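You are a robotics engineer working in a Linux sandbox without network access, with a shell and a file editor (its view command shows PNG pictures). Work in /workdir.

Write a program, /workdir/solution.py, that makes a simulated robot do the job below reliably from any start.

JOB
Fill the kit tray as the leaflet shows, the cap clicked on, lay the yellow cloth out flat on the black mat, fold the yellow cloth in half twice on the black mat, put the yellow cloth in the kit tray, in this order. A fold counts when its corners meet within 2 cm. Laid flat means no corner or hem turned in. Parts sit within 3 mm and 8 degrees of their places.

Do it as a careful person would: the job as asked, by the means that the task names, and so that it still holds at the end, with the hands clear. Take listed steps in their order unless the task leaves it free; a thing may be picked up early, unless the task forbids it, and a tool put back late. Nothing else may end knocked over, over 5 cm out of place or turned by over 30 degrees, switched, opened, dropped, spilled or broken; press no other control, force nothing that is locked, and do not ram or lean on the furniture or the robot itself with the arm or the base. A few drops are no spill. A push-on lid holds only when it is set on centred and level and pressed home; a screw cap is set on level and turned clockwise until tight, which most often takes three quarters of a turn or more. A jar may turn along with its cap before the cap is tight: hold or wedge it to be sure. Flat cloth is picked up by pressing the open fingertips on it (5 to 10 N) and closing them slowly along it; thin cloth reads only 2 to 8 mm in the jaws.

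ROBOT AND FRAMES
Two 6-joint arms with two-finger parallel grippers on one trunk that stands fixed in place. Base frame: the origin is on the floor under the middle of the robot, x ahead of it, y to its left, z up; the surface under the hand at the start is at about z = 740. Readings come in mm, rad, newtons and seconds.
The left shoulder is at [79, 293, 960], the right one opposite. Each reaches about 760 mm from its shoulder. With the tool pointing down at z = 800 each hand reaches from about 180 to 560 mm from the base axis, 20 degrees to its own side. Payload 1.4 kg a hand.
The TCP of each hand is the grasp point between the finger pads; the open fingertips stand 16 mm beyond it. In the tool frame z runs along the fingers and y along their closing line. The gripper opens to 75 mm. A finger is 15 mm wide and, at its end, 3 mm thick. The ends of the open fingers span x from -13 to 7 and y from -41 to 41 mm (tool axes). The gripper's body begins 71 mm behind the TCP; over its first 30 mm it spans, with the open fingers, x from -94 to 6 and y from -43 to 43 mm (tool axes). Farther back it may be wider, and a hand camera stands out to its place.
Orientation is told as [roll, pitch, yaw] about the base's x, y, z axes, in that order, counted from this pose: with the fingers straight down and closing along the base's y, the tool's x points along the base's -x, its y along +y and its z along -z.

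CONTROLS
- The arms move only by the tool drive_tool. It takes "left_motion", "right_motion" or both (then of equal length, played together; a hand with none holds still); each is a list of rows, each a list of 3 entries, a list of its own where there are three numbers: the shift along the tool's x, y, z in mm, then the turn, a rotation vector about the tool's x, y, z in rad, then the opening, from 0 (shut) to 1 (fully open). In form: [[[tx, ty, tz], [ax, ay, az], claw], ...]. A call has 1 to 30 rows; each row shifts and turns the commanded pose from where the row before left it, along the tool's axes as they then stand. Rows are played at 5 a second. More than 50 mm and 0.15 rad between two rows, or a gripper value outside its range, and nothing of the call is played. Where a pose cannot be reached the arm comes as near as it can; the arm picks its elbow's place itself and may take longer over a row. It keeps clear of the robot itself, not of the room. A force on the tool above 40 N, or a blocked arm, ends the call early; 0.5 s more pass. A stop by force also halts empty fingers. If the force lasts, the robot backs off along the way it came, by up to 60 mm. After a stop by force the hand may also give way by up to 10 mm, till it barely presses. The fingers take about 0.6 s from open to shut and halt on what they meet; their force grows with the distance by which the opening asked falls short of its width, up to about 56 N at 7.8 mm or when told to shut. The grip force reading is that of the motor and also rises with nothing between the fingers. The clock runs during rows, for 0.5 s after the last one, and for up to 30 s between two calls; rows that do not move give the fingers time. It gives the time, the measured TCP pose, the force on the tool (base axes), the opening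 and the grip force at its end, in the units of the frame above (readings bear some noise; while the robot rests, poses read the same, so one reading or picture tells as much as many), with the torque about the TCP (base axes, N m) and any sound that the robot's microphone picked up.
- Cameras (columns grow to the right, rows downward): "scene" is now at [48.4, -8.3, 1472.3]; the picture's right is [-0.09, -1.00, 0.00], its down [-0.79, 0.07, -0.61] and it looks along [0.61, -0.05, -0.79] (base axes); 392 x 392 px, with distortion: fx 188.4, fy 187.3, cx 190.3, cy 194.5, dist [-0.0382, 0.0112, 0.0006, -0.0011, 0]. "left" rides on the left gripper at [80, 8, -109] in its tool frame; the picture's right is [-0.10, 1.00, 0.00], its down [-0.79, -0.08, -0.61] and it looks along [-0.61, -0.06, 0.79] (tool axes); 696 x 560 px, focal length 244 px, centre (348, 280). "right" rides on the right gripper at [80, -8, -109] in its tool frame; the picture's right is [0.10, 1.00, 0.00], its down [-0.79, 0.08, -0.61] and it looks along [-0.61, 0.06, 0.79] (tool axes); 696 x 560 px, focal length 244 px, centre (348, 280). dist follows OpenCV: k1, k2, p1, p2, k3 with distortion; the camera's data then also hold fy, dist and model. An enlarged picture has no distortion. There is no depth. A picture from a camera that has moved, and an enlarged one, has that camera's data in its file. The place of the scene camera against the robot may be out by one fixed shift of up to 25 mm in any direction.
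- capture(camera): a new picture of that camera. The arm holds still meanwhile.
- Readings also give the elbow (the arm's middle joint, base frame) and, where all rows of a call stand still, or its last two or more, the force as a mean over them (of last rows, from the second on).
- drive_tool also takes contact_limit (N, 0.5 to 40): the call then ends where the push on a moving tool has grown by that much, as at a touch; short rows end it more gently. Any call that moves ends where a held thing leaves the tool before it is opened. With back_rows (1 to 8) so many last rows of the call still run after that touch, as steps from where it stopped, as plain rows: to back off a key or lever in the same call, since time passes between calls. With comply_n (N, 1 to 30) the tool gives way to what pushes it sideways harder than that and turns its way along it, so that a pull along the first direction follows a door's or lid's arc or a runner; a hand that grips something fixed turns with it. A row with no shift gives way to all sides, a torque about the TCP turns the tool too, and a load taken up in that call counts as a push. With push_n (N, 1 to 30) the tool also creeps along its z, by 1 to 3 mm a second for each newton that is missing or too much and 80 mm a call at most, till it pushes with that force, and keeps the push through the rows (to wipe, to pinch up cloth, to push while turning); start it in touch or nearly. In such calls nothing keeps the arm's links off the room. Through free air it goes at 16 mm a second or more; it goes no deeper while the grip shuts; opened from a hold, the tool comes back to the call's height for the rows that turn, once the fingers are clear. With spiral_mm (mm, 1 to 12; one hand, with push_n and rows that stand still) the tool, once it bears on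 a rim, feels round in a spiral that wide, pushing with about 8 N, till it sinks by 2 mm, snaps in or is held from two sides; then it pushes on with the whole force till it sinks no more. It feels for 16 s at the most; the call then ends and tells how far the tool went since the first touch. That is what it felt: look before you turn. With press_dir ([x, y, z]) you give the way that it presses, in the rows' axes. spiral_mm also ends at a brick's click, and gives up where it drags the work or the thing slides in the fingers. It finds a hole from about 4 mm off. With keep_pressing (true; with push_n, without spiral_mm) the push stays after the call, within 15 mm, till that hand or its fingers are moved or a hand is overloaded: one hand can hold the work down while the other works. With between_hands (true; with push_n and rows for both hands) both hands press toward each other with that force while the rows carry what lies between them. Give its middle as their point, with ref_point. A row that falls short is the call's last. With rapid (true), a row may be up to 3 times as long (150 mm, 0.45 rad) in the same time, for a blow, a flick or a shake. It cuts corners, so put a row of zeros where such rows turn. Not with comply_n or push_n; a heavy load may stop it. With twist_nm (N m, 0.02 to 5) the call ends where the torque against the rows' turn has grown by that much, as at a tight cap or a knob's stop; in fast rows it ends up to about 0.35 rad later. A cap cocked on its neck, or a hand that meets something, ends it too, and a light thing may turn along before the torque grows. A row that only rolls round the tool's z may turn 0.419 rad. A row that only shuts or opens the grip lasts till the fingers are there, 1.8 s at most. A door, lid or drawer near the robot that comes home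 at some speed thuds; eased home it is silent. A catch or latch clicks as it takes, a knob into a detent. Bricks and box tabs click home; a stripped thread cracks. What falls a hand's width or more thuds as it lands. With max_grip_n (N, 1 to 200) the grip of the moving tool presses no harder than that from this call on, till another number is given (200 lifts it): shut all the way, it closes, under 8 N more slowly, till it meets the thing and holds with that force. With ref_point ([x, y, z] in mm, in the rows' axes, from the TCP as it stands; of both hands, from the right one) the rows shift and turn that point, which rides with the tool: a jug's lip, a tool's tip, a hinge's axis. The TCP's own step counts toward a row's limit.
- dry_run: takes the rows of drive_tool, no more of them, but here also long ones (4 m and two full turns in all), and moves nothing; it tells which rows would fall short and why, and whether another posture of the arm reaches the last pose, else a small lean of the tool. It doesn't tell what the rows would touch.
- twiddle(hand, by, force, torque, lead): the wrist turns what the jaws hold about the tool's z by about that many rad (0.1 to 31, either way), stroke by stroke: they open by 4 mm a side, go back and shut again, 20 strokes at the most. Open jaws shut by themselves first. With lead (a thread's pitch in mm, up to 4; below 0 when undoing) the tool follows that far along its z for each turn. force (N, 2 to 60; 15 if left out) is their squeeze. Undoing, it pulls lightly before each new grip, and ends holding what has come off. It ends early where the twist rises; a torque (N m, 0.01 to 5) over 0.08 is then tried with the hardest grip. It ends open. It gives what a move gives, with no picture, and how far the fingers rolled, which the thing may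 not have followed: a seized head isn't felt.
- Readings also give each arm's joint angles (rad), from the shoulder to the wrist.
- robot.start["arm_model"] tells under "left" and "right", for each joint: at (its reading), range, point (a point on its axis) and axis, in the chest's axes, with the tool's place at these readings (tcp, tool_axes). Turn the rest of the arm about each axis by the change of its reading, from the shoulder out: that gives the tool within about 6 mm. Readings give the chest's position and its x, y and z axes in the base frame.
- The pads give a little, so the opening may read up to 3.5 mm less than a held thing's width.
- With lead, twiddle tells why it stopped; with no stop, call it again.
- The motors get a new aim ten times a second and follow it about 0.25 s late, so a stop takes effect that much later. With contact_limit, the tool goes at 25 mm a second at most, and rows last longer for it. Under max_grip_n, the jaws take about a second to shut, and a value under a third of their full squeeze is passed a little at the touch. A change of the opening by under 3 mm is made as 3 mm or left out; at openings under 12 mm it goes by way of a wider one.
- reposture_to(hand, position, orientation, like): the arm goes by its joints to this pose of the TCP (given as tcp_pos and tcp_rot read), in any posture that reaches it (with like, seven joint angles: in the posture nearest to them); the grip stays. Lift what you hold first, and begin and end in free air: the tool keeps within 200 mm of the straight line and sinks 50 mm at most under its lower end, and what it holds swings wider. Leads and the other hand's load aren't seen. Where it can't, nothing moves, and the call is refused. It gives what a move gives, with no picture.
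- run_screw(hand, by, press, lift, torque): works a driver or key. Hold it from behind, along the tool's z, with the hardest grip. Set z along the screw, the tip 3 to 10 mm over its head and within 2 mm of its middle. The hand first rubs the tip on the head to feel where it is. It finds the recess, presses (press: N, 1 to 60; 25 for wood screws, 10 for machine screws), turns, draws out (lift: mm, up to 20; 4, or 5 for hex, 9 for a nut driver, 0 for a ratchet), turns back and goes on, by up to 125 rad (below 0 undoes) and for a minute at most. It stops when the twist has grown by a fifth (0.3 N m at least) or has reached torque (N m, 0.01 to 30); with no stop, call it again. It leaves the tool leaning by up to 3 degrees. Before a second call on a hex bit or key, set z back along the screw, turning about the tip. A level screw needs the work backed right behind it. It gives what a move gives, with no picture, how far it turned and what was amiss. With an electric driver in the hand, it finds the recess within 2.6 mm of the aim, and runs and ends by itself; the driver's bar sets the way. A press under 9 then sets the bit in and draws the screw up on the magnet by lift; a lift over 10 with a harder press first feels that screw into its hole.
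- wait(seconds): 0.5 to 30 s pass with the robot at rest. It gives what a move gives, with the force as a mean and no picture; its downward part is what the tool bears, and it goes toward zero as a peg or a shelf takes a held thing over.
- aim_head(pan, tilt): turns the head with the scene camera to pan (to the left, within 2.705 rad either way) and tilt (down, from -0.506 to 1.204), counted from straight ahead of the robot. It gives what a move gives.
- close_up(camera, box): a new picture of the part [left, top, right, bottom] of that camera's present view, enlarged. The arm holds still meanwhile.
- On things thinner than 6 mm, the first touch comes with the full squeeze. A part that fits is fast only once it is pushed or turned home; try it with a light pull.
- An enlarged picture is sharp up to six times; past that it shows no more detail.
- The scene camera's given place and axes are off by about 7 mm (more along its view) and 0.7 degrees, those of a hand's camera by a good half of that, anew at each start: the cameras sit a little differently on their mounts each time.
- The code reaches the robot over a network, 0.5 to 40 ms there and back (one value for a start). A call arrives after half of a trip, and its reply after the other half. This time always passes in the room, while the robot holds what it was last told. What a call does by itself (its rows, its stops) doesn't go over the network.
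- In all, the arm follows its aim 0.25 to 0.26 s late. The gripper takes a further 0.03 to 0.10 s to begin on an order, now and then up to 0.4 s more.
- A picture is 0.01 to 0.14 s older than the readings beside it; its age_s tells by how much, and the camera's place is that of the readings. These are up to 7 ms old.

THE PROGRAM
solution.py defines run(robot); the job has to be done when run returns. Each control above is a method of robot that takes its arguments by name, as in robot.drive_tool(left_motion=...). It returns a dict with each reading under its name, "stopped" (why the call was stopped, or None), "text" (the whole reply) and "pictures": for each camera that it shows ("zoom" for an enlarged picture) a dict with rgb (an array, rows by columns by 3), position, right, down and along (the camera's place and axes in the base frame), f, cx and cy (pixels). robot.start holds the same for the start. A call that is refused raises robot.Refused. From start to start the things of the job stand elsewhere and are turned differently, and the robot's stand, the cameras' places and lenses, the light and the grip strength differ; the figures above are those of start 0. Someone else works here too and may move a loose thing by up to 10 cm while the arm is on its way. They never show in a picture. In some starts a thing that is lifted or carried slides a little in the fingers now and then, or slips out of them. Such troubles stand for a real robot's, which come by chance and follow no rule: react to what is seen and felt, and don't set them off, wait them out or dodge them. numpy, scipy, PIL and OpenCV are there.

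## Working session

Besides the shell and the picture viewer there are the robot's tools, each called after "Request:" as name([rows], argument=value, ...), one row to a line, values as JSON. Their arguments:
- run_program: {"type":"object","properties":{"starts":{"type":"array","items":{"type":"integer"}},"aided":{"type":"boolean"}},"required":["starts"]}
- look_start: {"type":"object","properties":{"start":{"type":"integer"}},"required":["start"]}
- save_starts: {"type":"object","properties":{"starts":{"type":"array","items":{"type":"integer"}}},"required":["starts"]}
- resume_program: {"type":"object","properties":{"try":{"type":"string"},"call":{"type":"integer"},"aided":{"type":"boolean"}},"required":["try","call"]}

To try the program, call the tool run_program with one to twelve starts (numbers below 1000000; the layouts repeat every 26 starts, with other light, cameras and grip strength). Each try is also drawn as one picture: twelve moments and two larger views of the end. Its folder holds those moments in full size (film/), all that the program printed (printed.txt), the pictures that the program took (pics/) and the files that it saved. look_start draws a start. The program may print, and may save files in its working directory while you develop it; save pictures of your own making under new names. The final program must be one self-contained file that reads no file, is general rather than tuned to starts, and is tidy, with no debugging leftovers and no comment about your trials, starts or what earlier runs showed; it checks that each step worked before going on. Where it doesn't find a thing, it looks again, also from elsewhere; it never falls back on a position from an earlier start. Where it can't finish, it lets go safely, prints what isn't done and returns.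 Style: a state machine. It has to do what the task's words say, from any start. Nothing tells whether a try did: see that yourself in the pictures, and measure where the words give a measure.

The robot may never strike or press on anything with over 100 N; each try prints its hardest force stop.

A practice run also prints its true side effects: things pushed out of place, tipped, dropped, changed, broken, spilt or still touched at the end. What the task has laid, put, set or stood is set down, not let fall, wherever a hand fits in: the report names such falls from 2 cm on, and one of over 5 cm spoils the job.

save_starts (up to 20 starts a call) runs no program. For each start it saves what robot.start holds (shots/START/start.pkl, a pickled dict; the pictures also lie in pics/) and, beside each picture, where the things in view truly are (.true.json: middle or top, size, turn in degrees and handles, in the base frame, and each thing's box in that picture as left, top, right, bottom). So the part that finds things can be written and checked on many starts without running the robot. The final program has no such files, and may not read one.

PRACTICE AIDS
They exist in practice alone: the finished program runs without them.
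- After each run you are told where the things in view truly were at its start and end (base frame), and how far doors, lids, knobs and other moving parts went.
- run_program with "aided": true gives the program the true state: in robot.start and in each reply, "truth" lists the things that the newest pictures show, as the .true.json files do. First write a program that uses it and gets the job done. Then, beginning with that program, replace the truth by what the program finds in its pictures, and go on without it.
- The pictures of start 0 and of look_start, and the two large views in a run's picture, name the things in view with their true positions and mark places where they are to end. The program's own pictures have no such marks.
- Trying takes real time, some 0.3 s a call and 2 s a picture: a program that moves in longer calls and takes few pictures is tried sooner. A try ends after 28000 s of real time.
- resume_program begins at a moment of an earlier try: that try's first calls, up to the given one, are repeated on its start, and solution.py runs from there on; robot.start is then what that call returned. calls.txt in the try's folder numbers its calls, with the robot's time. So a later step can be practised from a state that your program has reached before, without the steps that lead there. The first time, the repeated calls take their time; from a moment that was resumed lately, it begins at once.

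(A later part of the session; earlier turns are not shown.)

```bash
cd /workdir; cat src/55_cloth_sight.py src/60_cloth_moves.py
```

```text
# ---------------------------------------------------------------- seeing cloth

def yellowness(rgb):
    return (np.minimum(rgb[..., 0], 1.5 * rgb[..., 1]) - rgb[..., 2] - np.maximum(rgb[..., 1] - rgb[..., 0], 0)) / (rgb.mean(-1) + 30)


def resample(contour, step=1.0):
    """Evenly spaced points along a closed contour."""
    closed = np.vstack([contour, contour[:1]])
    way = np.r_[0, np.cumsum(norm(np.diff(closed, axis=0)))]
    marks = np.arange(0, way[-1] - step / 2, step)
    return np.stack([np.interp(marks, way, values) for values in closed.T], -1)


def area(contour):
    return cross2(contour, np.roll(contour, -1, 0)).sum() / 2


def cloth_outline(view, height=1.0):
    """The counter-clockwise outline of the largest yellow thing, taken to lie at this height, or None."""
    zoom = 3
    shade = cv2.resize(yellowness(view.rgb), None, fx=zoom, fy=zoom, interpolation=cv2.INTER_CUBIC)
    mask = cv2.morphologyEx((shade > 0.6).astype(np.uint8), cv2.MORPH_OPEN, np.ones((3, 3)))
    contours = cv2.findContours(mask, cv2.RETR_EXTERNAL, cv2.CHAIN_APPROX_NONE)[0]
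    outlines = [view.on_table((contour[:, 0] + 0.5) / zoom - 0.5, height) for contour in contours]
    outline = max(outlines, key=lambda points: abs(area(points)), default=None)
    if outline is None or abs(area(outline)) < 2500:
        return None
    outline = ndimage.gaussian_filter1d(outline, 1.5, axis=0, mode="wrap")
    return resample(outline if area(outline) > 0 else outline[::-1])


class Corner:
    """A jutting point of an outline, with the lines of the two edges that meet there."""

    def __init__(self, outline, index):
        self.index, self.xy = index, outline[index]
        lines, self.waver = [], 0.0
        for sense in (1, -1):
            points = outline[(index + sense * np.arange(4, 22)) % len(outline)]
            middle = points.mean(0)
            along = np.linalg.svd(points - middle)[2][0]
            along = along * np.sign(along @ (middle - self.xy))
            self.waver = max(self.waver, np.std(cross2(along, points - middle)))
            lines.append((middle, along))
        (a, self.ahead), (b, self.behind) = lines
        self.angle = (heading(self.behind) - heading(self.ahead)) % (2 * np.pi)
        self.inward = towards(heading(self.ahead) + self.angle / 2)
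        apex = a + self.ahead * cross2(b - a, self.behind) / max(cross2(self.ahead, self.behind), 0.05)
        self.blunt = norm(outline - apex).min()
        self.trueness = float(np.exp(-((self.angle - np.pi / 2) / 0.35) ** 2 - (self.blunt / 1.5) ** 2 - (self.waver / 0.6) ** 2))


def find_corners(outline):
    before, after = np.roll(outline, 9, 0) - outline, np.roll(outline, -9, 0) - outline
    bend = np.arctan2(cross2(-before, after), np.sum(-before * after, -1))
    peaks = (bend == ndimage.maximum_filter1d(bend, 21, mode="wrap")) & (bend > 0.45)
    return [Corner(outline, index) for index in np.flatnonzero(peaks)]


def pinch_spot(view, near, outward, line, opening):
    """The place farthest out along outward, round near, where both open fingertips land on the cloth, or None."""
    steps = np.arange(-100, 101.0)
    cells = near + np.stack(np.meshgrid(steps, steps, indexing="ij"), -1)
    pixels = view.project(at(cells, 2))
    cloth = (sample(yellowness(view.rgb), pixels) > 0.6) & view.sees(pixels)
    depth = ndimage.distance_transform_edt(ndimage.binary_closing(cloth, iterations=2))
    firm = np.min([ndimage.shift(depth, line * share * opening, order=1) for share in (-0.5, 0, 0.5)], 0) >= 9
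    firm &= norm(cells - near) < 65
    return cells[firm][(cells[firm] @ outward).argmax()] if firm.any() else None


class Sheet:
    """The outline of the cloth as it lies, with the four points that jut out most."""

    def __init__(self, outline):
        self.outline, self.area = outline, area(outline)
        centre, _, angle = cv2.minAreaRect(outline.astype(np.float32))
        local = Frame(centre, np.radians(angle)).local(outline)
        self.corners = outline[(local @ box_corners([1, 1]).T).argmax(0)]
        self.centre = self.corners.mean(0)
        self.edges = np.roll(self.corners, -1, 0) - self.corners
        self.sides = norm(self.edges)
        self.diagonals = norm(self.corners[:2] - self.corners[2:])

# ---------------------------------------------------------------- handling cloth

PINCH_GAP = 50.0


def tcp_for(tips, axes):
    """The TCP that puts the lowest point of the shut fingertips at tips."""
    return tips - axes @ [-3.0, 0.0, TIP] + UP * 10 * np.abs(axes[..., 2, :1])


def walls(spots):
    """For each of two hands at {arm: point}, the plane midway between them."""
    if len(spots) == 1:
        return dict.fromkeys(spots)
    middle = np.mean([spot[:2] for spot in spots.values()], 0)
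    return {arm: (middle, unit(spot[:2] - middle)) for arm, spot in spots.items()}


class ClothHands:
    """Pinches cloth and carries it along paths of the fingertips."""

    TURN, TILT, ROLL = grid(np.arange(-4, 5) * 0.2, np.arange(-9, 13) * 0.1, np.arange(-4, 5) * 0.24)
    SWIVELS = Rotation.from_euler("ZXY", np.stack([TURN, ROLL, -TILT], -1)).as_matrix()

    def __init__(self, rig):
        self.rig = rig
        self.yaw, self.axes, self.bite = {}, {}, {}

    def tip(self, arm):
        position, axes = arm.goal
        return position - tcp_for(np.zeros(3), axes)

    def postures(self, arm, xy, closing=None, leeway=0.0):
        """Ways to pinch at xy as (cost, yaw, axes, joints); closing is the line on which the jaws are to shut."""
        out = heading(xy - arm.base)
        yaws = out + np.arange(-18, 19) * 0.1
        if closing is not None:
            offs = np.arange(-int(leeway / 0.1), int(leeway / 0.1) + 1) * 0.1
            yaws = heading(closing) + np.r_[offs + np.pi / 2, offs - np.pi / 2]
        yaw, tilt = grid(out + wrap(yaws - out), np.arange(-0.5, 0.96, 0.05))
        axes = hand_axes(yaw, tilt)
        good = np.all([self.rig.allows(arm, tcp_for(at(xy, h), axes), axes) for h in (0, 50)], 0)
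        cost = 0.5 * np.abs(tilt) + 0.1 * (yaw - out) ** 2
        if closing is not None:
            cost = cost + 4 * (towards(yaw) @ closing) ** 2
        joints = arm.rough_joints(tcp_for(at(xy), axes), axes)[0]
        best = {}
        for i in sorted(np.flatnonzero(good), key=cost.__getitem__):
            best.setdefault((yaw[i], round(tilt[i] / 0.1)), i)
        return [(cost[i], yaw[i], axes[i], joints[i]) for i in best.values()]

    def plan(self, spots, closings=None, leeway=0.0):
        """The cost and the postures for pinching at {arm: xy}, or None."""
        options = [self.postures(arm, xy, (closings or {}).get(arm), leeway) for arm, xy in spots.items()]
        choices = sorted(itertools.product(*options), key=lambda choice: sum(way[0] for way in choice))
        for choice in choices[:400]:
            ways = dict(zip(spots, choice))
            if len(ways) == 1 or self.rig.apart(ways[self.rig.left][3], ways[self.rig.right][3]) > 25:
                return sum(way[0] for way in choice), ways
        return None

    def pose(self, arm, xy, height):
        return tcp_for(at(xy, height), self.axes[arm]), self.axes[arm]

    def slide(self, strokes, push, gaps=None, rows=7, others=None):
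        """Press the fingertips on the bench and draw them along {arm: (from, to)} while the jaws go through gaps."""
        paths = dict(others or {})
        for arm, (start, end) in strokes.items():
            touches = self.rig.joint_path(arm, [self.pose(arm, xy, 2) for xy in np.linspace(start, end, rows + 1)])
            paths[arm] = [q + arm.give(q, -UP * push) for q in touches]
        claws = None if gaps is None else dict.fromkeys(strokes, np.linspace(*gaps, rows + 1) / FULL_GAP)
        return self.rig.play(paths, claws)

    def shove_plan(self, tracks, turn):
        """The cost and the hands' axes for drawing shut fingertips along {arm: points} while they turn, or None."""
        options = []
        for arm, points in tracks.items():
            out = np.arctan2(*(points - arm.base).T[::-1])
            swing, tilt = grid(np.arange(-6, 7) * 0.3, np.arange(0, 0.91, 0.15))
            axes = hand_axes(out.mean() + swing[:, None] + turn * np.linspace(-0.5, 0.5, len(points)), tilt[:, None], out)
            good = np.all([self.rig.allows(arm, tcp_for(at(points, h), axes), axes) for h in (0, 60)], (0, 2))
            joints = arm.rough_joints(tcp_for(at(points), axes), axes)[0]
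            options.append([(0.5 * tilt[i] + 0.1 * swing[i] ** 2, axes[i], joints[i]) for i in np.flatnonzero(good)])
        for choice in sorted(itertools.product(*options), key=lambda choice: sum(way[0] for way in choice))[:200]:
            joints = {arm: way[2] for arm, way in zip(tracks, choice)}
            if len(tracks) == 1 or all(self.rig.apart(joints[self.rig.left][i], joints[self.rig.right][i]) > 25
                                       for i in (0, len(points) // 2, -1)):
                return sum(way[0] for way in choice), {arm: way[1] for arm, way in zip(tracks, choice)}
        return None

    def shove(self, tracks, axes, push=4.0):
        """Press shut fingertips on the cloth and draw it along {arm: points}."""
        rig, starts = self.rig, {arm: points[0] for arm, points in tracks.items()}
        self.approach(starts, {arm: (0, 0, axes[arm][0]) for arm in tracks}, 0)
        self.hover(starts, 16)
        rig.settle(*starts, within=2.5)
        self.hover(starts, 2, step=6)
        self.slide({arm: (xy, xy) for arm, xy in starts.items()}, push, rows=1)
        aims = {arm: points[-1] for arm, points in tracks.items()}
        ends = {arm: aims[arm] + self.touch(arm) - starts[arm] for arm in tracks}
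        touches = {arm: rig.joint_path(arm, zip(tcp_for(at(tracks[arm], 2), axes[arm]), axes[arm])) for arm in tracks}
        rig.play({arm: [q + arm.give(q, -UP * push) for q in touches[arm]] for arm in tracks})
        self.axes = {arm: axes[arm][-1] for arm in tracks}
        for _ in range(3):
            strokes = {arm: (xy, xy + ends[arm] - self.touch(arm)) for arm, xy in aims.items()}
            if max(norm(end - start) for start, end in strokes.values()) < 2:
                break
            self.slide(strokes, push, rows=1)
            aims = {arm: end for arm, (_, end) in strokes.items()}
        ends = {arm: self.touch(arm) for arm in tracks}
        self.hover(ends, 4, step=50)
        self.hover(ends, 50)

    def touch(self, arm):
        """Where over the bench the fingertips are."""
        position, axes = arm.pose
        return (position - tcp_for(np.zeros(3), axes))[:2]

    def hover(self, spots, height, **options):
        self.rig.move({arm: [self.pose(arm, xy, height)] for arm, xy in spots.items()}, **options)

    def approach(self, spots, ways, opening):
        for arm in spots:
            self.yaw[arm], self.axes[arm] = ways[arm][1:3]
        self.rig.swing({arm: self.rig.joint_path(arm, [self.pose(arm, xy, 60)])[0] for arm, xy in spots.items()},
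                       claws=dict.fromkeys(spots, opening / FULL_GAP))

    def pinch(self, spots, opening, push=6.0, yielding=None):
        """Pinch the cloth at {arm: xy}, while a hand that holds it already gives slack; True if all hold it."""
        rig, still = self.rig, {arm: (xy, xy) for arm, xy in spots.items()}
        self.hover(spots, 16, claws=dict.fromkeys(spots, opening / FULL_GAP))
        rig.settle(*spots, within=2.5)
        self.hover(spots, 2, step=6)
        self.slide(still, push, rows=2)
        others = {}
        if yielding is not None:
            start = self.tip(yielding)[:2]
            slack = unit(next(iter(spots.values())) - start) * opening / 2
            others[yielding] = rig.joint_path(yielding, [self.pose(yielding, start + slack * min(i / 5, 1), 8) for i in range(1, 9)])
        if not self.slide(still, push, (opening, 0), others=others):
            rig.sync(*spots)
            self.slide(still, push, (0, 0), 4)
        self.hover(spots, 8, claws=dict.fromkeys(spots, 0))
        return self.holds(*spots)

    def take(self, arm, near, outward, opening=42.0, yielding=None):
        """With the hand hovering near it, pinch the point of the cloth that juts outward; True if it holds."""
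        for attempt in range(3):
            view = self.rig.hand_view(arm, learn=False)
            spot = pinch_spot(view, near, outward, unit(self.axes[arm][:2, 1]), opening)
            if spot is None:
                return False
            self.hover({arm: spot}, 50, claws={arm: opening / FULL_GAP})
            if self.pinch({arm: spot}, opening, yielding=yielding):
                self.bite[arm] = opening
                return True
            opening, near, yielding = opening + 10, spot, None
            self.hover({arm: spot}, 60, claws={arm: opening / FULL_GAP})
        return False

    def spread(self, outward, opening=PINCH_GAP):
        """Let go by undoing the pinch: press on the cloth and draw the outer fingers along {arm: outward}."""
        self.axes = {arm: arm.goal[1] for arm in outward}
        spots = {arm: self.tip(arm)[:2] for arm in outward}
        ends = {}
        for arm, axes in self.axes.items():
            ends[arm] = spots[arm] + axes[:2, 1] * np.sign(axes[:2, 1] @ outward[arm]) * (opening / 2 + 5)
        self.hover(spots, 2, step=6)
        self.slide({arm: (xy, xy) for arm, xy in spots.items()}, 4, rows=2)
        self.slide({arm: (spots[arm], ends[arm]) for arm in spots}, 4, (0, opening + 8))
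        self.hover(ends, 4)
        self.hover(ends, 50)

    def holds(self, *arms):
        return all(0.5 < arm.gap < 25 for arm in arms)

    def carry_axes(self, arm, tip, turn, wall=None):
        """The hand's possible axes at a point of a path, and what they cost in twist of the pinched cloth."""
        axes = rot_z(self.yaw[arm] + turn) @ self.SWIVELS @ rot_z(-self.yaw[arm]) @ self.axes[arm]
        cost = self.TURN ** 2 + 0.5 * self.TILT ** 2 + 0.5 * self.ROLL ** 2
        return axes, np.where(self.rig.allows(arm, tcp_for(tip, axes), axes, 0.16, 13, wall=wall), cost, np.inf)

    def carry(self, paths, turn=0.0, level=False, trail=None, step=20.0, **options):
        """Take the fingertips along {arm: points} while the hands turn.

        Level ends with both fingertips equally high; with trail, the fingers lean that way to lay the ridge over."""
        points = np.array([[self.tip(arm)] + list(path) for arm, path in paths.items()])
        way = np.r_[0, np.cumsum(norm(np.diff(points, axis=1)).max(0) + 1e-6)]
        marks = np.concatenate([np.linspace(a, b, int((b - a) / 50) + 2)[1:] for a, b in zip(way, way[1:])])
        tips = {arm: np.stack([np.interp(marks, way, values) for values in path.T], -1) for arm, path in zip(paths, points)}
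        goals = {}
        for arm in paths:
            before, total, steps = arm.goal[1][None], np.zeros(1), []
            for i, mark in enumerate(marks):
                wall = walls({other: tips[other][i] for other in paths})[arm]
                axes, cost = self.carry_axes(arm, tips[arm][i], turn * mark / way[-1], wall)
                if level and i == len(marks) - 1:
                    cost = np.where(self.ROLL == 0, cost + 8 * self.TURN ** 2, np.inf)
                if trail is not None:
                    lean = self.ROLL * (left_of(towards(self.yaw[arm])) @ trail)
                    cost = cost + 30 * (self.TURN ** 2 + self.TILT ** 2) - lean * (0.5 + 4 * (i == len(marks) - 1))
                axes, cost = axes[cost < np.inf], cost[cost < np.inf]
                if len(cost) == 0:
                    raise Trouble(f"the {arm.name} hand cannot reach {np.round(tips[arm][i])}")
                sums = total + 4 * (3 - axes.reshape(-1, 9) @ before.reshape(-1, 9).T)
                steps.append((axes, sums.argmin(1)))
                before, total = axes, sums.min(1) + cost
            index, goals[arm] = total.argmin(), []
            for tip, (axes, back) in zip(tips[arm][::-1], steps[::-1]):
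                goals[arm].insert(0, (tcp_for(tip, axes[index]), axes[index]))
                index = back[index]
            self.yaw[arm], self.axes[arm] = self.yaw[arm] + turn, rot_z(turn) @ self.axes[arm]
        if not self.rig.move(goals, step, **options):
            raise Trouble("a hand was stopped: " + str(self.rig.reply["stopped"]))

    def let_go(self, *arms, opening=PINCH_GAP):
        self.rig.grip(dict.fromkeys(arms, opening / FULL_GAP), 3)
        self.carry({arm: [self.tip(arm) + UP * 70] for arm in arms})
```

```bash
cd /workdir; cat dev/dbg.py dev/c0.py dev/c4.py dev/c5.py dev/c6.py dev/c2.py
```

```text
import pickle, time, os
np.set_printoptions(linewidth=200, suppress=True, precision=2)
_LOG = []
def log(*a):
    with open('log.txt', 'a') as f:
        print(*a, file=f)
def save_state(rig, name, **extra):
    pickle.dump(dict(arms=[dict(a.__dict__) for a in rig.arms], mat=(rig.mat.xy, rig.mat.yaw), scene=rig.scene, scene_error=rig.scene_error, **extra), open(name, 'wb'))
def load_state(robot, name):
    d = pickle.load(open(name, 'rb')); rig = Rig.__new__(Rig); rig.robot = robot; rig.arms = []
    for a in d['arms']:
        arm = Arm.__new__(Arm); arm.__dict__.update(a); arm.measure_links(); arm.friction = a.get('friction', np.array([3.0, 11.0, 7.0, 5.0, 6.0, 4.0]) / 1000); arm.update(robot.start); arm.rest_here(); arm.claw = 0 if arm.gap < 12 else arm.gap / 75; rig.arms.append(arm)
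    rig.left, rig.right = rig.arms; rig.mat = Frame(*d['mat']); rig.scene = d['scene']; rig.scene_error = d['scene_error']; rig.reply = robot.start; rig.obstacles = {}
    return rig, d
def vdump(v):
    d = dict(v.__dict__); d['rgb'] = v.rgb.astype(np.uint8); d.pop('gray'); d = {k: x for k, x in d.items() if k in ('rgb','f','centre','position','axes','hidden','hand')}
    return d
def vload(d):
    v = View.__new__(View); v.__dict__.update(d); v.rgb = v.rgb.astype(np.float32); v.gray = v.rgb.mean(2); return v
def truth_frame(rig, truth):
    m = [t for t in truth if t['name'] == 'black mat'][0]
    F = Frame(m['top'][:2], np.radians(m['yaw'] + 90))
    return lambda p: np.concatenate([rig.mat.world(F.local(np.array(p, float))), np.array(p, float)[..., 2:]], -1)
def thing(truth, name, key='centre'):
    return next((t for t in truth if t['name'] == name and key in t), None)
class Spy:
    """logs every call with whatever its reply says beyond the readings"""
    def __init__(s, robot): s._r = robot; s.start = robot.start; s.Refused = robot.Refused; s.n = 0; s.truth = None
    def __getattr__(s, name):
        fn = getattr(s._r, name)
        def call(**kw):
            rep = fn(**kw); s.n += 1
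            keys = ('clock', 'left_', 'right_', 'chest', 'head pan', 'truth')
            txt = ' | '.join(l for l in rep.get('text', '').split('\n') if l.strip() and not l.startswith(keys))
            a = {k: (len(v) if k.endswith('motion') else v) for k, v in kw.items() if k != 'press_dir'}
            with open('spy.txt', 'a') as f:
                print(s.n, rep.get('clock'), name, a, rep.get('stopped') or '', txt[:600] if name not in ('capture', 'close_up') else '', [rep.get(h + k) for h in HANDS if h + '_motion' in kw for k in ('_tcp_pos', '_finger_gap', '_contact_force')], file=f)
            return rep
        return call
def guard(fn):
    def run(robot):
        import traceback
        try: fn(robot)
        except Exception: log('CRASH', traceback.format_exc()[-700:])
    return run
class X:
    def __init__(s, robot, state):
        robot = Spy(robot); s.robot = robot; s.rig, s.d = load_state(robot, state); s.rig.heard(robot.start)
        s.H = ClothHands(s.rig)
        s.T = robot.capture(camera='scene')['truth']; s.W = truth_frame(s.rig, s.T); s.n = 0
    def snap(s, name, pts=None):
        rig = s.rig
        v = rig.scene_view(at(rig.mat.world([[-170,-190],[-170,330],[230,-190],[230,330]])) if pts is None else pts)
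        s.n += 1; cv2.imwrite(f's{s.n:02d}_{name}.png', v.rgb[..., ::-1].astype(np.uint8))
        return s.cloth(name)
    def cloth(s, name=''):
        c = thing(s.robot.capture(camera='scene')['truth'], 'yellow cloth')
        if c is None: log(name, 'no cloth'); return
        C = s.W(c['own_corners']); s.C = C
        log(name, np.round(C).astype(int).tolist(), 'top', c['top_z'], 'open', c['lies_open'])
        return C
    def hsnap(s, arm, name):
        v = s.rig.hand_view(arm, learn=False); s.n += 1; cv2.imwrite(f's{s.n:02d}_{name}.png', v.rgb[..., ::-1].astype(np.uint8))
    def tcp(s, tip, R): return np.asarray(tip) - R @ [-3, 0, TIP] + UP * 10 * abs(R[2, 0])
    def over(s, arm, xy, R, h, claw=None):
        q = arm.reach((s.tcp(at(xy, h), R), R)); assert q is not None, 'unreachable'
        s.rig.swing({arm: q}, claws=None if claw is None else {arm: claw})
    def cap_away(s):
        rig = s.rig; a = rig.right; p = s.W(thing(s.T, 'spray cap')['centre'])[:2]; R = hand_axes(heading(p - a.base), .2)
        s.over(a, p, R, 130); rig.line(a, (at(p, 45), R)); rig.settle(a); rig.line(a, (at(p, 21), R), step=10); rig.settle(a)
        rig.grip({a: 0}, 6, max_grip_n=15); log('cap gap', a.gap); rig.shift(a, UP * 100)
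        p = rig.mat.world([-60, -300]); R = hand_axes(0, .2); s.over(a, p, R, 100); rig.line(a, (at(p, 21), R), step=10); rig.grip({a: .6}, 4, max_grip_n=200); rig.shift(a, UP * 120); rig.park(a)
class Y(X):
    def __init__(s, robot):
        robot = Spy(robot); s.robot = robot; s.rig = rig = Rig(robot); s.H = ClothHands(rig); s.n = 0
        rig.park(*rig.arms); rig.locate_mat(); s.views = []
        for arm in rig.arms:
            rig.locate_fingers(arm); s.views += rig.calibrate(arm); rig.park(arm)
        s.T = robot.capture(camera='scene')['truth']; s.W = truth_frame(rig, s.T)
def clear_parts(x):
    rig = x.rig; M = rig.mat; l, r = rig.arms
    spots = {r: [M.world([f, k]) for k in (-340, -270) for f in (60, -20, -100)], l: [M.world([f, k]) for k in (330, 260) for f in (170, 90)]}
    P = [(n, h) for n, h in (('swab tube', 45), ('dust brush', 40), ('screen spray', 45), ('spray cap', 21)) if thing(x.T, n)]
    for name, h in sorted(P, key=lambda p: M.local(x.W(thing(x.T, p[0])['centre']))[0]):
        t = thing(x.robot.capture(camera='scene')['truth'], name) or thing(x.T, name); p = x.W(t['centre'])[:2]
        for a, tilt in itertools.product((r, l), np.arange(0, 1.0, .1)):
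            R = hand_axes(heading(p - a.base), tilt)
            to = [k for k, s in enumerate(spots[a]) for R2 in [hand_axes(heading(s - a.base), tilt)] if all(rig.allows(a, at(s, k), R2) for k in (h, 130))]
            if to and all(rig.allows(a, at(p, k), R) for k in (h, 130)): break
        else: log('left standing', name); continue
        to = spots[a].pop(to[0]); rig.park(rig.other(a))
        rig.swing({a: a.reach((at(p, 130), R))}, claws={a: .8}); rig.line(a, (at(p, h + 25), R), (at(p, h), R))
        rig.grip({a: 0}, 6, max_grip_n=15); rig.line(a, (at(p, 130), R))
        R = hand_axes(heading(to - a.base), tilt); rig.swing({a: a.reach((at(to, 130), R))}); rig.line(a, (at(to, h + 15), R)); rig.line(a, (at(to, h + 4 * (a is l)), R), step=5); rig.grip({a: .6}, 4, max_grip_n=200); rig.line(a, (at(to, 130), R))
    rig.park(l, r)
def can(x, arm, tip):
    try: x.H.carry_axes(arm, tip, 0., np.eye(3)); return True
    except Trouble: return False
def lay(x, width, shift, height=300):
    rig = x.rig; l, r = rig.arms; H = x.H; M = rig.mat
    line = H.tip(l)[:2] - H.tip(r)[:2]; turn = wrap(M.yaw + np.pi / 2 - heading(line))
    P = lambda f, h: {a: at(M.world([f, shift + a.side * width / 2]), h) for a in (l, r)}
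    path = lambda *ps: {a: [p[a] for p in ps] for a in (l, r)}
    start = next(f for f in range(210, -100, -10) if all(can(x, a, p) for a, p in P(f, height).items()))
    end = next(f for f in range(-115, 0, 5) if all(can(x, a, p) for a, p in P(f, 5).items()))
    H.carry({a: [H.tip(a) + UP * 50, P(min(start, 60), height)[a], P(start, height)[a]] for a in (l, r)}, turn); log('  up', start, end, l.gap, r.gap); x.cloth('  hang')
    H.carry(path(P(start - 15, 250), P(end + 50, 30), P(end, 5)))
    H.let_go(l, r); rig.park(l, r)
def drag(x, arm, xy):
    rig = x.rig; H = x.H; M = rig.mat
    two(x, *((xy, None) if arm is rig.left else (None, xy)))
    if not H.holds(arm): H.let_go(arm); rig.park(arm); return
    far = next(k for k in range(-240, 100, 10) if can(x, arm, at(M.world([0, k * arm.side]), 340)))
    P = lambda k, h: at(M.world([0, k * arm.side]), h)
    H.carry({arm: [H.tip(arm) + UP * 80, at(H.tip(arm) * .7 + .3 * P(0, 0), 280), P(max(far, 0), 340), P(far, 340)]}); log('  far', far); x.cloth('  hang')
    H.carry({arm: [P(far + 20, 300), P(far + 310, 30), P(max(far + 350, 170), 6)]})
    H.let_go(arm); rig.park(arm)
def choose(x, o, cs, trail):
    rig = x.rig; l, r = rig.arms; best = []; reach = (o @ trail).max()
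    for a, b in itertools.permutations(cs, 2):
        d = b.xy - a.xy; e = unit(d); n = left_of(e); side = (o - a.xy) @ n
        if not 140 < norm(d) < 262 or side.min() < -45: continue
        score = .4 * (a.trueness + b.trueness) + min(norm(d), 248) / 100 + side.min() / 60 + sum(np.exp(((c.xy @ trail) - reach) / 70) for c in (a, b)) * .5
        best.append((score, a, b))
    for score, a, b in sorted(best, key=lambda t: -t[0]):
        pa, pb = a.xy + a.inward * 25, b.xy + b.inward * 25
        for pa, pb in sorted(((pa, pb), (pb, pa)), key=lambda p: -p[0][1]):
            if x.H.plan({l: pa, r: pb}): log('pair', round(score, 2), a.xy, b.xy, norm(a.xy - b.xy).round()); return pa, pb
def flatten(x):
    rig = x.rig; l, r = rig.arms; H = x.H; M = rig.mat
    shift = np.clip(M.local([M.xy[0], 0])[1] * .2, -25, 25)
    o, cs, C = look(x, 'start', at(M.world([[-200, 100], [-200, 480], [150, 100], [150, 480]])))
    c = max((c for c in cs if M.local(c.xy)[0] < 5 and H.plan({l: c.xy + c.inward * 25})), key=lambda c: c.trueness)
    drag(x, l, c.xy + c.inward * 25); trail = -M.axes[1]
    for k in range(6):
        o, cs, C = look(x, 'op%d' % k)
        if area(o) > 60500: return C
        pair = choose(x, o, cs, trail)
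        if pair is None:
            c = max(cs, key=lambda c: c.xy @ trail); arm = min(rig.arms, key=lambda a: norm(a.base - c.xy)); drag(x, arm, c.xy + c.inward * 25); trail = -M.axes[1] * arm.side; continue
        pa, pb = pair; two(x, pa, pb)
        if not H.holds(l, r): H.let_go(l, r); rig.park(l, r); continue
        lay(x, norm(pa - pb) - 15, shift); trail = M.axes[0]
    else: look(x, 'end')
def run(robot):
    t = time.time(); x = Y(robot); clear_parts(x); save_state(x.rig, 'state.pkl'); log('cleared at call', x.robot.n, time.time() - t)
    flatten(x); log(time.time() - t)
def tp(x, spots, closings=None, opening=50, push=8):
    plan = x.H.plan(spots, closings); log('plan', plan and (round(plan[0], 2), np.array([w[1] for w in plan[1].values()])))
    ok = x.H.pinch(spots, plan[1], push, opening); log('pinch', ok, [(a.gap, (a.pose[0] - a.goal[0]).round(1)) for a in spots]); return ok
def cin(C, i, d=30):
    return C[i, :2] + d * unit(C[:, :2].mean(0) - C[i, :2])
def lay2(x, width, shift=0, height=300, opening=50, snap=False):
    rig = x.rig; l, r = rig.arms; H = x.H; M = rig.mat
    line = H.tip(l)[:2] - H.tip(r)[:2]; turn = wrap(M.yaw + np.pi / 2 - heading(line))
    P = lambda f, h: {a: at(M.world([f, shift + a.side * width / 2]), h) for a in (l, r)}
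    path = lambda *ps: {a: [p[a] for p in ps] for a in (l, r)}
    start = next(f for f in range(210, -100, -10) if all(can(x, a, p) for a, p in P(f, height).items()))
    end = next(f for f in range(-115, 0, 5) if all(can(x, a, p) for a, p in P(f, 5).items()))
    H.carry({a: [H.tip(a) + UP * 50, P(min(start, 60), height)[a], P(start, height)[a]] for a in (l, r)}, turn); log('  up', start, end, l.gap, r.gap, [(a.pose[0] - a.goal[0]).round(1) for a in (l, r)]); x.cloth('  hang')
    if snap: x.snap('hang', np.vstack([at(M.world([start, -200]), 0), at(M.world([start, 200]), 400)]))
    H.carry(path(P(start - 15, 250), P(end + 50, 30), P(end, 5)))
    H.let_go(l, r, opening=opening); rig.park(l, r)
def edge_pinch(x, C, i, j, opening=36, mode=.5, edge=7, push=8):
    """i: left hand's corner. mode 0: closing across the edge, .5 bisector, 1 along"""
    rig = x.rig; l, r = rig.arms; e = unit(C[i, :2] - C[j, :2]); n = left_of(e); n = n * np.sign(n @ (C[:, :2].mean(0) - C[i, :2]))
    spots, cl = {}, {}
    for a, k, s in ((l, i, -1), (r, j, 1)):
        d = n * np.cos(mode * np.pi / 2) + s * e * np.sin(mode * np.pi / 2)
        spots[a] = C[k, :2] + (n + s * e) * edge + d * opening / 2; cl[a] = d
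    ok = tp(x, spots, cl, opening, push)
    log('  closing off', [round(float(np.degrees(np.arcsin(towards(x.H.yaw[a]) @ cl[a])))) for a in (l, r)])
    return ok, n, norm(spots[l] - spots[r]) - opening * np.sin(mode * np.pi / 2)
def lay3(x, width, sense, shift=0, height=300, opening=36, stop=110):
    rig = x.rig; l, r = rig.arms; H = x.H; M = rig.mat
    line = H.tip(l)[:2] - H.tip(r)[:2]; turn = wrap(M.yaw + np.pi / 2 - heading(line))
    P = lambda f, h: {a: at(M.world([f * sense, shift + a.side * width / 2]), h) for a in (l, r)}
    path = lambda *ps: {a: [p[a] for p in ps] for a in (l, r)}
    start = next(f for f in range(-220, 100, 10) if all(can(x, a, p) for h in (height, height - 60) for a, p in P(f, h).items()))
    H.carry({a: [H.tip(a) + UP * 50, P(0, height)[a], P(start, height)[a]] for a in (l, r)}, turn); log('  up', start, l.gap, r.gap, [(a.pose[0] - a.goal[0]).round(1) for a in (l, r)]); x.cloth('  hang')
    H.carry(path(P(start + 10, 245), P(stop - 50, 35), P(stop, 5))); x.cloth('  laid')
    H.let_go(l, r, opening=opening); rig.park(l, r)
def trial(x, a, p, R, opening, push, rows=8):
    rig = x.rig
    pose = lambda h: (tcp_for(at(p, h), R), R)
    rig.swing({a: rig.joint_path(a, [pose(30)])[0]}, claws={a: opening / 75})
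    rig.line(a, pose(16), pose(2), step=7); z0 = a.pose[0][2] - a.goal[0][2]
    touch = a.aim; pressed = a.aim + a.give(-UP * push)
    rig.play({a: np.linspace(touch, pressed, 4)[1:]}); P1 = a.pose; f1 = a.force[2]
    rig.play({a: [pressed] * rows}, {a: np.linspace(opening, 0, rows + 1)[1:] / 75}); P2 = a.pose; g = a.gap
    rig.play({a: [pressed] * 6 + [touch]}, {a: np.r_[np.linspace(0, opening, 7)[1:], opening] / 75})
    rig.line(a, pose(25))
    t = pose(0)
    return g, 'z0 %.1f f %.0f' % (z0, f1), 'pressed', ((P1[0] - t[0]) @ R).round(1), 'roll %.1f' % np.degrees(rotvec(R.T @ P1[1])[0]), 'closed', ((P2[0] - t[0]) @ R).round(1), 'roll %.1f' % np.degrees(rotvec(R.T @ P2[1])[0])
def smooth_release(x, outs, opening=50, push=4):
    rig = x.rig; H = x.H; paths = {}; claws = {}
    for a, out in outs.items():
        R = a.goal[1]; p = H.tip(a)[:2]; y = unit(R[:2, 1]); y = y * np.sign(y @ out)
        qs = rig.joint_path(a, [(tcp_for(at(p + y * s, 2), R), R) for s in np.r_[0, 0, np.linspace(0, opening / 2, 7)]])
        paths[a] = [q + a.give(-UP * push) * k for q, k in zip(qs, [.5] + [1] * 8)] + [qs[-1]]; claws[a] = np.r_[0, 0, np.linspace(0, opening, 7), opening] / 75
    rig.play(paths, claws)
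    H.carry({a: [H.tip(a) + UP * 70] for a in outs})
def lay3(x, width, sense, shift=0, height=300, opening=50, stop=75):
    rig = x.rig; l, r = rig.arms; H = x.H; M = rig.mat
    line = H.tip(l)[:2] - H.tip(r)[:2]; turn = wrap(M.yaw + np.pi / 2 - heading(line))
    P = lambda f, h: {a: at(M.world([f * sense, shift + a.side * width / 2]), h) for a in (l, r)}
    path = lambda *ps: {a: [p[a] for p in ps] for a in (l, r)}
    start = next(f for f in range(-220, 100, 10) if all(can(x, a, p) for h in (height, height - 80) for a, p in P(f, h).items()))
    H.carry({a: [H.tip(a) + UP * 50, P(0, height)[a], P(start, height)[a]] for a in (l, r)}, turn); log('  up', start, l.gap, r.gap, [(a.pose[0] - a.goal[0]).round(1) for a in (l, r)]); x.cloth('  hang')
< truncated lines 211-235 >
... (tcp_for(at(q, h), R), R)
    rig.swing({pin: rig.joint_path(pin, [pose(p, Rp, 45)])[0], a: rig.joint_path(a, [pose(s, Ra, 45)])[0]}, claws={pin: 0, a: 0})
    rig.move({pin: [pose(p, Rp, 15), pose(p, Rp, 2)], a: [pose(s, Ra, 15), pose(s, Ra, 2)]}, step=12)
    t = pin.aim; rig.play({pin: np.linspace(t, t + pin.give(-UP * hold), 3)[1:], a: np.linspace(a.aim, a.aim + a.give(-UP * force), 3)[1:]})
    qs = rig.joint_path(a, [pose(q, Ra, 2) for q in np.linspace(s, e, int(norm(e - s) / 12) + 2)]); path = []
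    for q in qs: a.aim, keep = q, a.aim; path.append(q + a.give(-UP * force)); a.aim = keep
    rig.play({a: path}); log('wipe end', (a.pose[0] - pose(e, Ra, 0)[0]).round(1), a.force, (pin.pose[0] - pose(p, Rp, 0)[0]).round(1))
    rig.play({pin: [t], a: [qs[-1]]})
    rig.move({pin: [pose(p, Rp, 45)], a: [pose(e, Ra, 45)]})
def press_q(a, q, f):
    return q + a.give(q, -UP * f)
    keep, a.aim = a.aim, q; r = q + a.give(-UP * f); a.aim = keep; return r
def slide_jaws(x, moves, push, rows=7):
    """moves: arm -> (from xy, to xy, R, gap0, gap1)"""
    rig = x.rig; paths, claws = {}, {}
    for a, (p, e, R, g0, g1) in moves.items():
        paths[a] = [press_q(a, q, push) for q in rig.joint_path(a, [(tcp_for(at(s, 2), R), R) for s in np.linspace(p, e, rows + 1)])]
        claws[a] = np.linspace(g0, g1, rows + 1) / 75
    return rig.play(paths, claws)
def corner_pinch(x, A, B, centre, opening=42, so=8, edge=10):
    rig = x.rig; l, r = rig.arms; H = x.H; e = unit(A[:2] - B[:2]); n = left_of(e); n = n * np.sign(n @ (centre - A[:2]))
    inward = {l: -e, r: e}; spots = {a: c[:2] + inward[a] * (so + opening / 2) + n * edge for a, c in ((l, A), (r, B))}
    plan = H.plan({a: spots[a] + inward[a] * opening / 2 for a in spots}, inward); log('plan', plan and (round(plan[0], 2), np.array([w[1] for w in plan[1].values()])))
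    ok = H.pinch(spots, plan[1], 6, opening, inward); log('pinch', ok, l.gap, r.gap, 'span', norm(H.tip(l) - H.tip(r)).round()); return ok
def shake(x, d, n=3, amp=50):
    rig = x.rig; rows = {}
    for a in rig.arms:
        v = (d * amp) @ a.command[1]; rows[a.name + '_motion'] = [[(v * k).tolist(), [0, 0, 0], 0] for k in [1] + [-2, 2] * n + [-1]]
    rep = rig.heard(x.robot.drive_tool(rapid=True, **rows)); log('shake', rep['stopped'], [a.gap for a in rig.arms])
def lay4(x, width, sense, shift=0, height=300, opening=42, stop=115, shaking=None):
    rig = x.rig; l, r = rig.arms; H = x.H; M = rig.mat
    line = H.tip(l)[:2] - H.tip(r)[:2]; turn = wrap(M.yaw + np.pi / 2 - heading(line))
    P = lambda f, h: {a: at(M.world([f * sense, shift + a.side * width / 2]), h) for a in (l, r)}
    path = lambda *ps: {a: [p[a] for p in ps] for a in (l, r)}
    start = next(f for f in range(-220, 100, 10) if min(p[0] for p in P(f, 0).values()) > 225 and all(can2(x, P(f, h), turn) for h in (height, height - 80)))
    H.carry({a: [H.tip(a) + UP * 50, P(0, height)[a]] for a in (l, r)}, turn); x.cloth('  hang')
    if shaking is not None:
        for d in shaking: shake(x, np.array(d, float)); x.cloth('  shaken')
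    H.carry(path(P(start, height), P(start + 10, 240), P(stop - 50, 40), P(stop, 15)), level=True); log('start', start); x.cloth('  laid')
    H.spread({a: M.axes[1] * a.side for a in (l, r)}, opening); rig.park(l, r)
def fold1(x, C, opening=44, end=0):
    rig = x.rig; l, r = rig.arms; H = x.H; M = rig.mat
    L = M.local(C); near = np.argsort(L[:, 0])[:2]; order = np.argsort(L[:, 1]); ml, mr = C[order[2:], :2].mean(0), C[order[:2], :2].mean(0); e = unit(ml - mr); n = -left_of(e)
    spots = {l: ml - e * 12, r: mr + e * 12}
    plan = H.plan(spots, {l: n, r: n}); log('plan', plan and (round(plan[0], 2), np.array([w[1] for w in plan[1].values()])))
    H.approach(spots, plan[1], opening); ok = H.pinch(spots, opening); log('pinch', ok, l.gap, r.gap)
    if not ok: return
    width = norm(spots[l] - spots[r]) - 2; turn = wrap(M.yaw + np.pi / 2 - heading(e))
    P = lambda f, h: {a: at(M.world([f, a.side * width / 2]), h) for a in (l, r)}
    path = lambda *ps: {a: [p[a] for p in ps] for a in (l, r)}
    H.carry({a: [H.tip(a) + UP * 130, P(end + 170, 140)[a]] for a in (l, r)}, turn); x.cloth('  hang'); x.hsnap(l, 'hang')
    H.carry(path(P(end + 150, 105), P(end + 50, 30), P(end, 6)), trail=M.axes[0]); x.cloth('  laid'); log([a.goal[1].round(2) for a in (l, r)]); x.hsnap(l, 'laid')
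    rig.grip({l: .2, r: .2}, 3)
    rig.move({a: [(a.goal[0] - a.goal[1][:, 2] * 25, a.goal[1]), (a.goal[0] - a.goal[1][:, 2] * 25 + UP * 50, a.goal[1])] for a in (l, r)}, step=10); rig.park(l, r)
def corner_pinch(x, A, B, centre, opening=42):
    rig = x.rig; l, r = rig.arms; H = x.H; e = unit(A[:2] - B[:2]); n = left_of(e); n = n * np.sign(n @ (centre - A[:2]))
    inward = {l: -e, r: e}; spots = {a: c[:2] + inward[a] * (9 + opening / 2) + n * 9 for a, c in ((l, A), (r, B))}
    plan = H.plan(spots, inward); log('plan', plan and (round(plan[0], 2), np.array([w[1] for w in plan[1].values()])))
    H.approach(spots, plan[1], opening)
    ok = H.take(l, spots[l], unit(e - n), opening); log('  l', ok, l.gap, (H.tip(l)[:2] - spots[l]).round())
    if not ok: return
    ok = H.take(r, spots[r] + e * 15, unit(-e - n), opening, l); log('  r', ok, r.gap, (H.tip(r)[:2] - spots[r]).round(), 'span', norm(H.tip(l) - H.tip(r)).round(), list(H.bite.values())); return ok
def withdraw(x, *arms):
    rig = x.rig; rig.grip(dict.fromkeys(arms, .25), 3)
    rig.move({a: [(a.goal[0] - a.goal[1][:, 2] * 30, a.goal[1]), (a.goal[0] - a.goal[1][:, 2] * 30 + UP * 50, a.goal[1])] for a in arms}, step=10); rig.park(*arms)
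def fold2(x, C, a, back=58, opening=56, push=8, sense=1):
    rig = x.rig; H = x.H; M = rig.mat
    order = np.argsort(M.local(C)[:, 1]); e = unit(C[order[2:], :2].mean(0) - C[order[:2], :2].mean(0)); p = C[:, :2].mean(0) + left_of(e) * back
    plan = H.plan({a: p}, {a: e}); H.approach({a: p}, plan[1], opening); H.pinch({a: p}, opening, push); log('pinch', a.gap, H.yaw[a])
    P = lambda k, h: at(p + e * k * sense, h)
    H.carry({a: [P(0, 135), P(-100, 135)]}); x.cloth('  hang'); x.hsnap(a, 'hang')
    H.carry({a: [P(-80, 100), P(20, 30), P(65, 8)]}, trail=-e * sense); x.cloth('  laid'); x.hsnap(a, 'laid'); log(a.goal[1][:, 2])
    withdraw(x, a)
def fold2(x, C, a, back=58, opening=56, push=8, sense=1):
    rig = x.rig; H = x.H; M = rig.mat
    order = np.argsort(M.local(C)[:, 1]); e = unit(C[order[2:], :2].mean(0) - C[order[:2], :2].mean(0)); p = C[:, :2].mean(0) + left_of(e) * back
    plan = H.plan({a: p}, {a: e}); H.approach({a: p}, plan[1], opening); H.pinch({a: p}, opening, push); log('pinch', a.gap, H.yaw[a], a.goal[1][:, 2])
    P = lambda k, h: at(p + e * k * sense, h)
    H.carry({a: [P(0, 135), P(-100, 135)]}, trail=e * 0); x.cloth('  hang'); x.hsnap(a, 'hang'); log(a.goal[1][:, 2])
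    H.carry({a: [P(-80, 100), P(20, 30), P(65, 8)]}, trail=-e * sense); x.cloth('  laid'); x.hsnap(a, 'laid'); log(a.goal[1][:, 2])
    withdraw(x, a)
def hlook(x, a, xy, name, h=110, box=None):
    rig = x.rig; H = x.H
    plan = H.plan({a: xy}); R = plan[1][a][2]
    rig.swing({a: rig.joint_path(a, [(tcp_for(at(xy - towards(plan[1][a][1]) * 30, h), R), R)])[0]}, claws={a: 1})
    v = rig.hand_view(a, box or [198, 60, 498, 300], learn=False); x.n += 1
    C = x.C; im = v.rgb[..., ::-1].astype(np.uint8).copy()
    for i, c in enumerate(C): cv2.putText(im, str(i), tuple(int(k) for k in v.project(c)), 0, .4, (255, 0, 0), 1, cv2.LINE_AA)
    cv2.imwrite(f's{x.n:02d}_{name}.png', im)
def look(x, name, pts=None):
    rig = x.rig; M = rig.mat
    v = rig.scene_view(at(M.world(box_corners(MAT_HALF + 10))) if pts is None else pts); o = cloth_outline(v)
    C = x.cloth(name); S = Sheet(o)
    x.n += 1; pickle.dump(dict(view=vdump(v), C=C, mat=(M.xy, M.yaw)), open(f'd{x.n:02d}.pkl', 'wb'))
    im = v.rgb[..., ::-1].astype(np.uint8).copy()
    for i, c in enumerate(C): cv2.circle(im, tuple(int(k) for k in v.project(c)), 4, (255, 0, 0), 1)
    cv2.imwrite(f's{x.n:02d}_{name}.png', im); log('  area', round(S.area), 'sides', S.sides.round(), 'diag', S.diagonals.round(), 'true diag', norm(C[:2] - C[2:]).round(), 'call', x.robot.n); return S, C
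def square(x, S, gain=1.0):
    rig = x.rig; l, r = rig.arms; H = x.H; M = rig.mat
    i = S.diagonals.argmin(); ends = sorted(S.corners[[i, i + 2]], key=lambda p: -p[1]); d = unit(ends[0] - ends[1]); pull = np.ptp(S.diagonals) / 4 * gain
    ok = H.rub({a: (p - d * a.side * 28, p - d * a.side * (28 - pull)) for a, p in zip((l, r), ends)}, 5); log('pull', pull, ok); rig.park(l, r)
def mism(x, C, u):
    v = left_of(u); D = norm(C[:, None] - C[None]); 
    log('   rel', [(round(float((c[:2] - C[:, :2].mean(0)) @ u)), round(float((c[:2] - C[:, :2].mean(0)) @ v)), round(float(c[2] - 740))) for c in C], 'near', np.sort(D + np.eye(4) * 999, 1)[:, 0].round(), 'max', D.max().round())
def foldA(x, S, u, end, opening=44, inset=12, trail=True):
    """u: wished laying direction; end: where the fold edge's middle ends"""
    rig = x.rig; l, r = rig.arms; H = x.H; M = rig.mat
    mids = S.corners + S.edges / 2; i = np.abs(unit(S.edges[:2]) @ u).argmax(); ml, mr = sorted(mids[[i, i + 2]], key=lambda p: -p[1]); e = unit(ml - mr); n = -left_of(e)
    spots = {l: ml - e * inset, r: mr + e * inset}
    plan = H.plan(spots, {l: n, r: n}); log('plan', plan and (round(plan[0], 2), np.array([w[1] for w in plan[1].values()]), heading(n)))
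    H.approach(spots, plan[1], opening); ok = H.pinch(spots, opening); log('pinch', ok, l.gap, r.gap, [(H.touch(a) - spots[a]).round(1) for a in spots])
    if not ok: return
    width = norm(spots[l] - spots[r]) - 2; v = left_of(u) * np.sign(left_of(u) @ e); turn = wrap(heading(v) - heading(e))
    P = lambda f, h: {a: at(end - u * f + v * a.side * width / 2, h) for a in (l, r)}
    path = lambda *ps: {a: [p[a] for p in ps] for a in (l, r)}
    H.carry({a: [H.tip(a) + UP * 130, P(165, 140)[a]] for a in (l, r)}, turn); mism(x, x.cloth('  hang'), u)
    H.carry(path(P(150, 105), P(50, 30), P(0, 6)), trail=-u if trail else u * 0); mism(x, x.cloth('  laid'), u); log([a.goal[1][:, 2].round(2) for a in (l, r)])
    withdraw(x, l, r)
def foldB(x, S, a, sense=-1, opening=75, push=8, back=0):
    rig = x.rig; H = x.H; M = rig.mat
    i = S.sides[:2].argmax(); e = unit(S.edges[i] - S.edges[i + 2]); e = e * np.sign(e[1]); p = S.centre + left_of(e) * back
    plan = H.plan({a: p}, {a: e}); H.approach({a: p}, plan[1], opening); H.pinch({a: p}, opening, push); log('pinch', a.gap, H.yaw[a], a.goal[1][:, 2])
    P = lambda k, h: at(p + e * k * sense, h); u = e * sense
    H.carry({a: [P(0, 125), P(-90, 125)]}, trail=e * 0); mism(x, x.cloth('  hang'), u); x.hsnap(a, 'hang')
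    H.carry({a: [P(-75, 90), P(20, 30), P(65, 8)]}, trail=-u); mism(x, x.cloth('  laid'), u); x.hsnap(a, 'laid')
    withdraw(x, a); return u
def pat(x, a, p, d, slide=0, push=5):
    H = x.H; plan = H.plan({a: p}, {a: left_of(d)}, .5); H.approach({a: p - d * slide}, plan[1], 0)
    H.hover({a: p - d * slide}, 18); x.rig.settle(a, within=2.5); H.hover({a: p}, 2, step=5); H.slide({a: (p, p)}, push, rows=2); H.hover({a: p}, 4); H.hover({a: p}, 50)
def turn_cloth(x, spots, centre, to, turn):
    H = x.H; n = int(max(abs(turn) / .09, norm(to - centre) / 12)) + 2; sh = np.linspace(0, 1, n)
    tracks = {a: np.array([centre + (to - centre) * s + rot_z(turn * s)[:2, :2] @ (p - centre) * (1 + .02 * min(4 * s, 1)) for s in sh]) for a, p in spots.items()}
    plan = H.shove_plan(tracks, turn); log('shove', plan and plan[0]); H.shove(tracks, plan[1])
def nextp():
    L = open('/workdir/dev/queue.txt').read().strip().split('\n'); open('/workdir/dev/queue.txt', 'w').write('\n'.join(L[1:])); log('PARAMS', L[0]); return eval('dict(' + L[0] + ')')
def foldB(x, S, a, sense=-1, opening=75, push=8, back=0):
    rig = x.rig; H = x.H; M = rig.mat
    i = S.sides[:2].argmax(); e = unit(S.edges[i] - S.edges[i + 2]); e = e * np.sign(e[1]); p = S.centre + left_of(e) * back
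    plan = H.plan({a: p}, {a: e}); H.approach({a: p}, plan[1], opening); H.pinch({a: p}, opening, push); log('pinch', a.gap)
    P = lambda k, h: at(p + e * k * sense, h); u = e * sense
    H.carry({a: [P(0, 125), P(-110, 125)]}, trail=e * 0); mism(x, x.cloth('  hang'), u)
    H.carry({a: [P(-50, 85), P(35, 28), P(70, 8)]}, trail=-u)
    withdraw(x, a); return u
def hem_pinch(x, a, hem, n, g, push=6, out=10):
    rig = x.rig; H = x.H; op = g + out; p0 = hem + n * (g - op / 2); p1 = hem + n * g
    plan = H.plan({a: p0}, {a: n}); H.approach({a: p0}, plan[1], op); H.hover({a: p0}, 16); rig.settle(a, within=2); H.hover({a: p0}, 2, step=6)
    H.slide({a: (p0, p0)}, push, rows=2)
    if not H.slide({a: (p0, p1)}, push, (op, 0)): rig.sync(a); H.slide({a: (p1, p1)}, push, (0, 0), 4)
    log('pinched', a.gap, (H.touch(a) - p1).round(1)); H.hover({a: p1}, 8, claws={a: 0}); return p1
def foldC(x, S, a, g=30, side=12, top=90):
    rig = x.rig; H = x.H; M = rig.mat
    L = M.local(S.corners); far = np.argsort(L[:, 0])[2:]; cr, cl = sorted(S.corners[far], key=lambda p: p[1]); n = unit(cl - cr); b = left_of(n)
    p = hem_pinch(x, a, cr + b * side, n, g); C = x.cloth('pinch'); log('corner from tip', (C[:2] - H.tip(a)).round().tolist())
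    q = cl + b * side + n * -2
    P = lambda s, h: at(p + (q - p) * s, h)
    H.carry({a: [P(.08, 45), P(.25, top)]}, trail=n * 0); C = x.cloth('up'); log('corner from tip', (C[:2] - H.tip(a)).round().tolist()); x.hsnap(a, 'up')
    H.carry({a: [P(.5, top), P(.8, top * .6), P(1, 16)]}, trail=n); C = x.cloth('over'); log('corner from tip', (C[:2] - H.tip(a)).round().tolist(), a.goal[1][:, 2]); x.hsnap(a, 'over')
    withdraw(x, a); return n
def move_pad(x, S, a, where, g=32):
    rig = x.rig; H = x.H; M = rig.mat; K = S.corners; L = M.local(K)
    fl, nl, nr, fr = [K[(L @ d).argmax()] for d in ([1, 1], [-1, 1], [-1, -1], [1, -1])]
    hem = dict(right=(nr + fr) / 2, near=(nl + nr) / 2, open=fl, shut=nr, rightfar=nr * .25 + fr * .75)[where]
    n = unit(S.centre - hem) if where != 'rightfar' else unit(fl - fr); hem = hem + n * min(0, ((S.outline - hem) @ n)[np.abs(cross2(n, S.outline - hem)) < 12].min())
    p = hem_pinch(x, a, hem, n, g); u = M.axes[1] * -1; mism(x, x.cloth('pinch'), u)
    h = 150 if where in ('open', 'shut') else 115
    P = lambda k, h: at(p - n * k, h)
    H.carry({a: [P(-50, h * .6), P(-100, h)]}, trail=n * 0); mism(x, x.cloth('hang'), u); x.hsnap(a, 'hang')
    H.carry({a: [P(-70, h * .6), P(-20, 25), P(0, 8)]}, trail=n * 0); mism(x, x.cloth('laid'), u)
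    rig.grip({a: .5}, 3); rig.shift(a, UP * 60); rig.park(a); return u
@guard
def run(robot):
    x = X(robot, '/workdir/runs/009_start14/state.pkl'); rig = x.rig; l, r = rig.arms; H = x.H; M = rig.mat
    S = Sheet(cloth_outline(rig.scene_view(at(M.world(box_corners(MAT_HALF + 10)))), 6))
    u = move_pad(x, S, r, **nextp()); S, C = look(x, 'f2'); mism(x, C, u)
```

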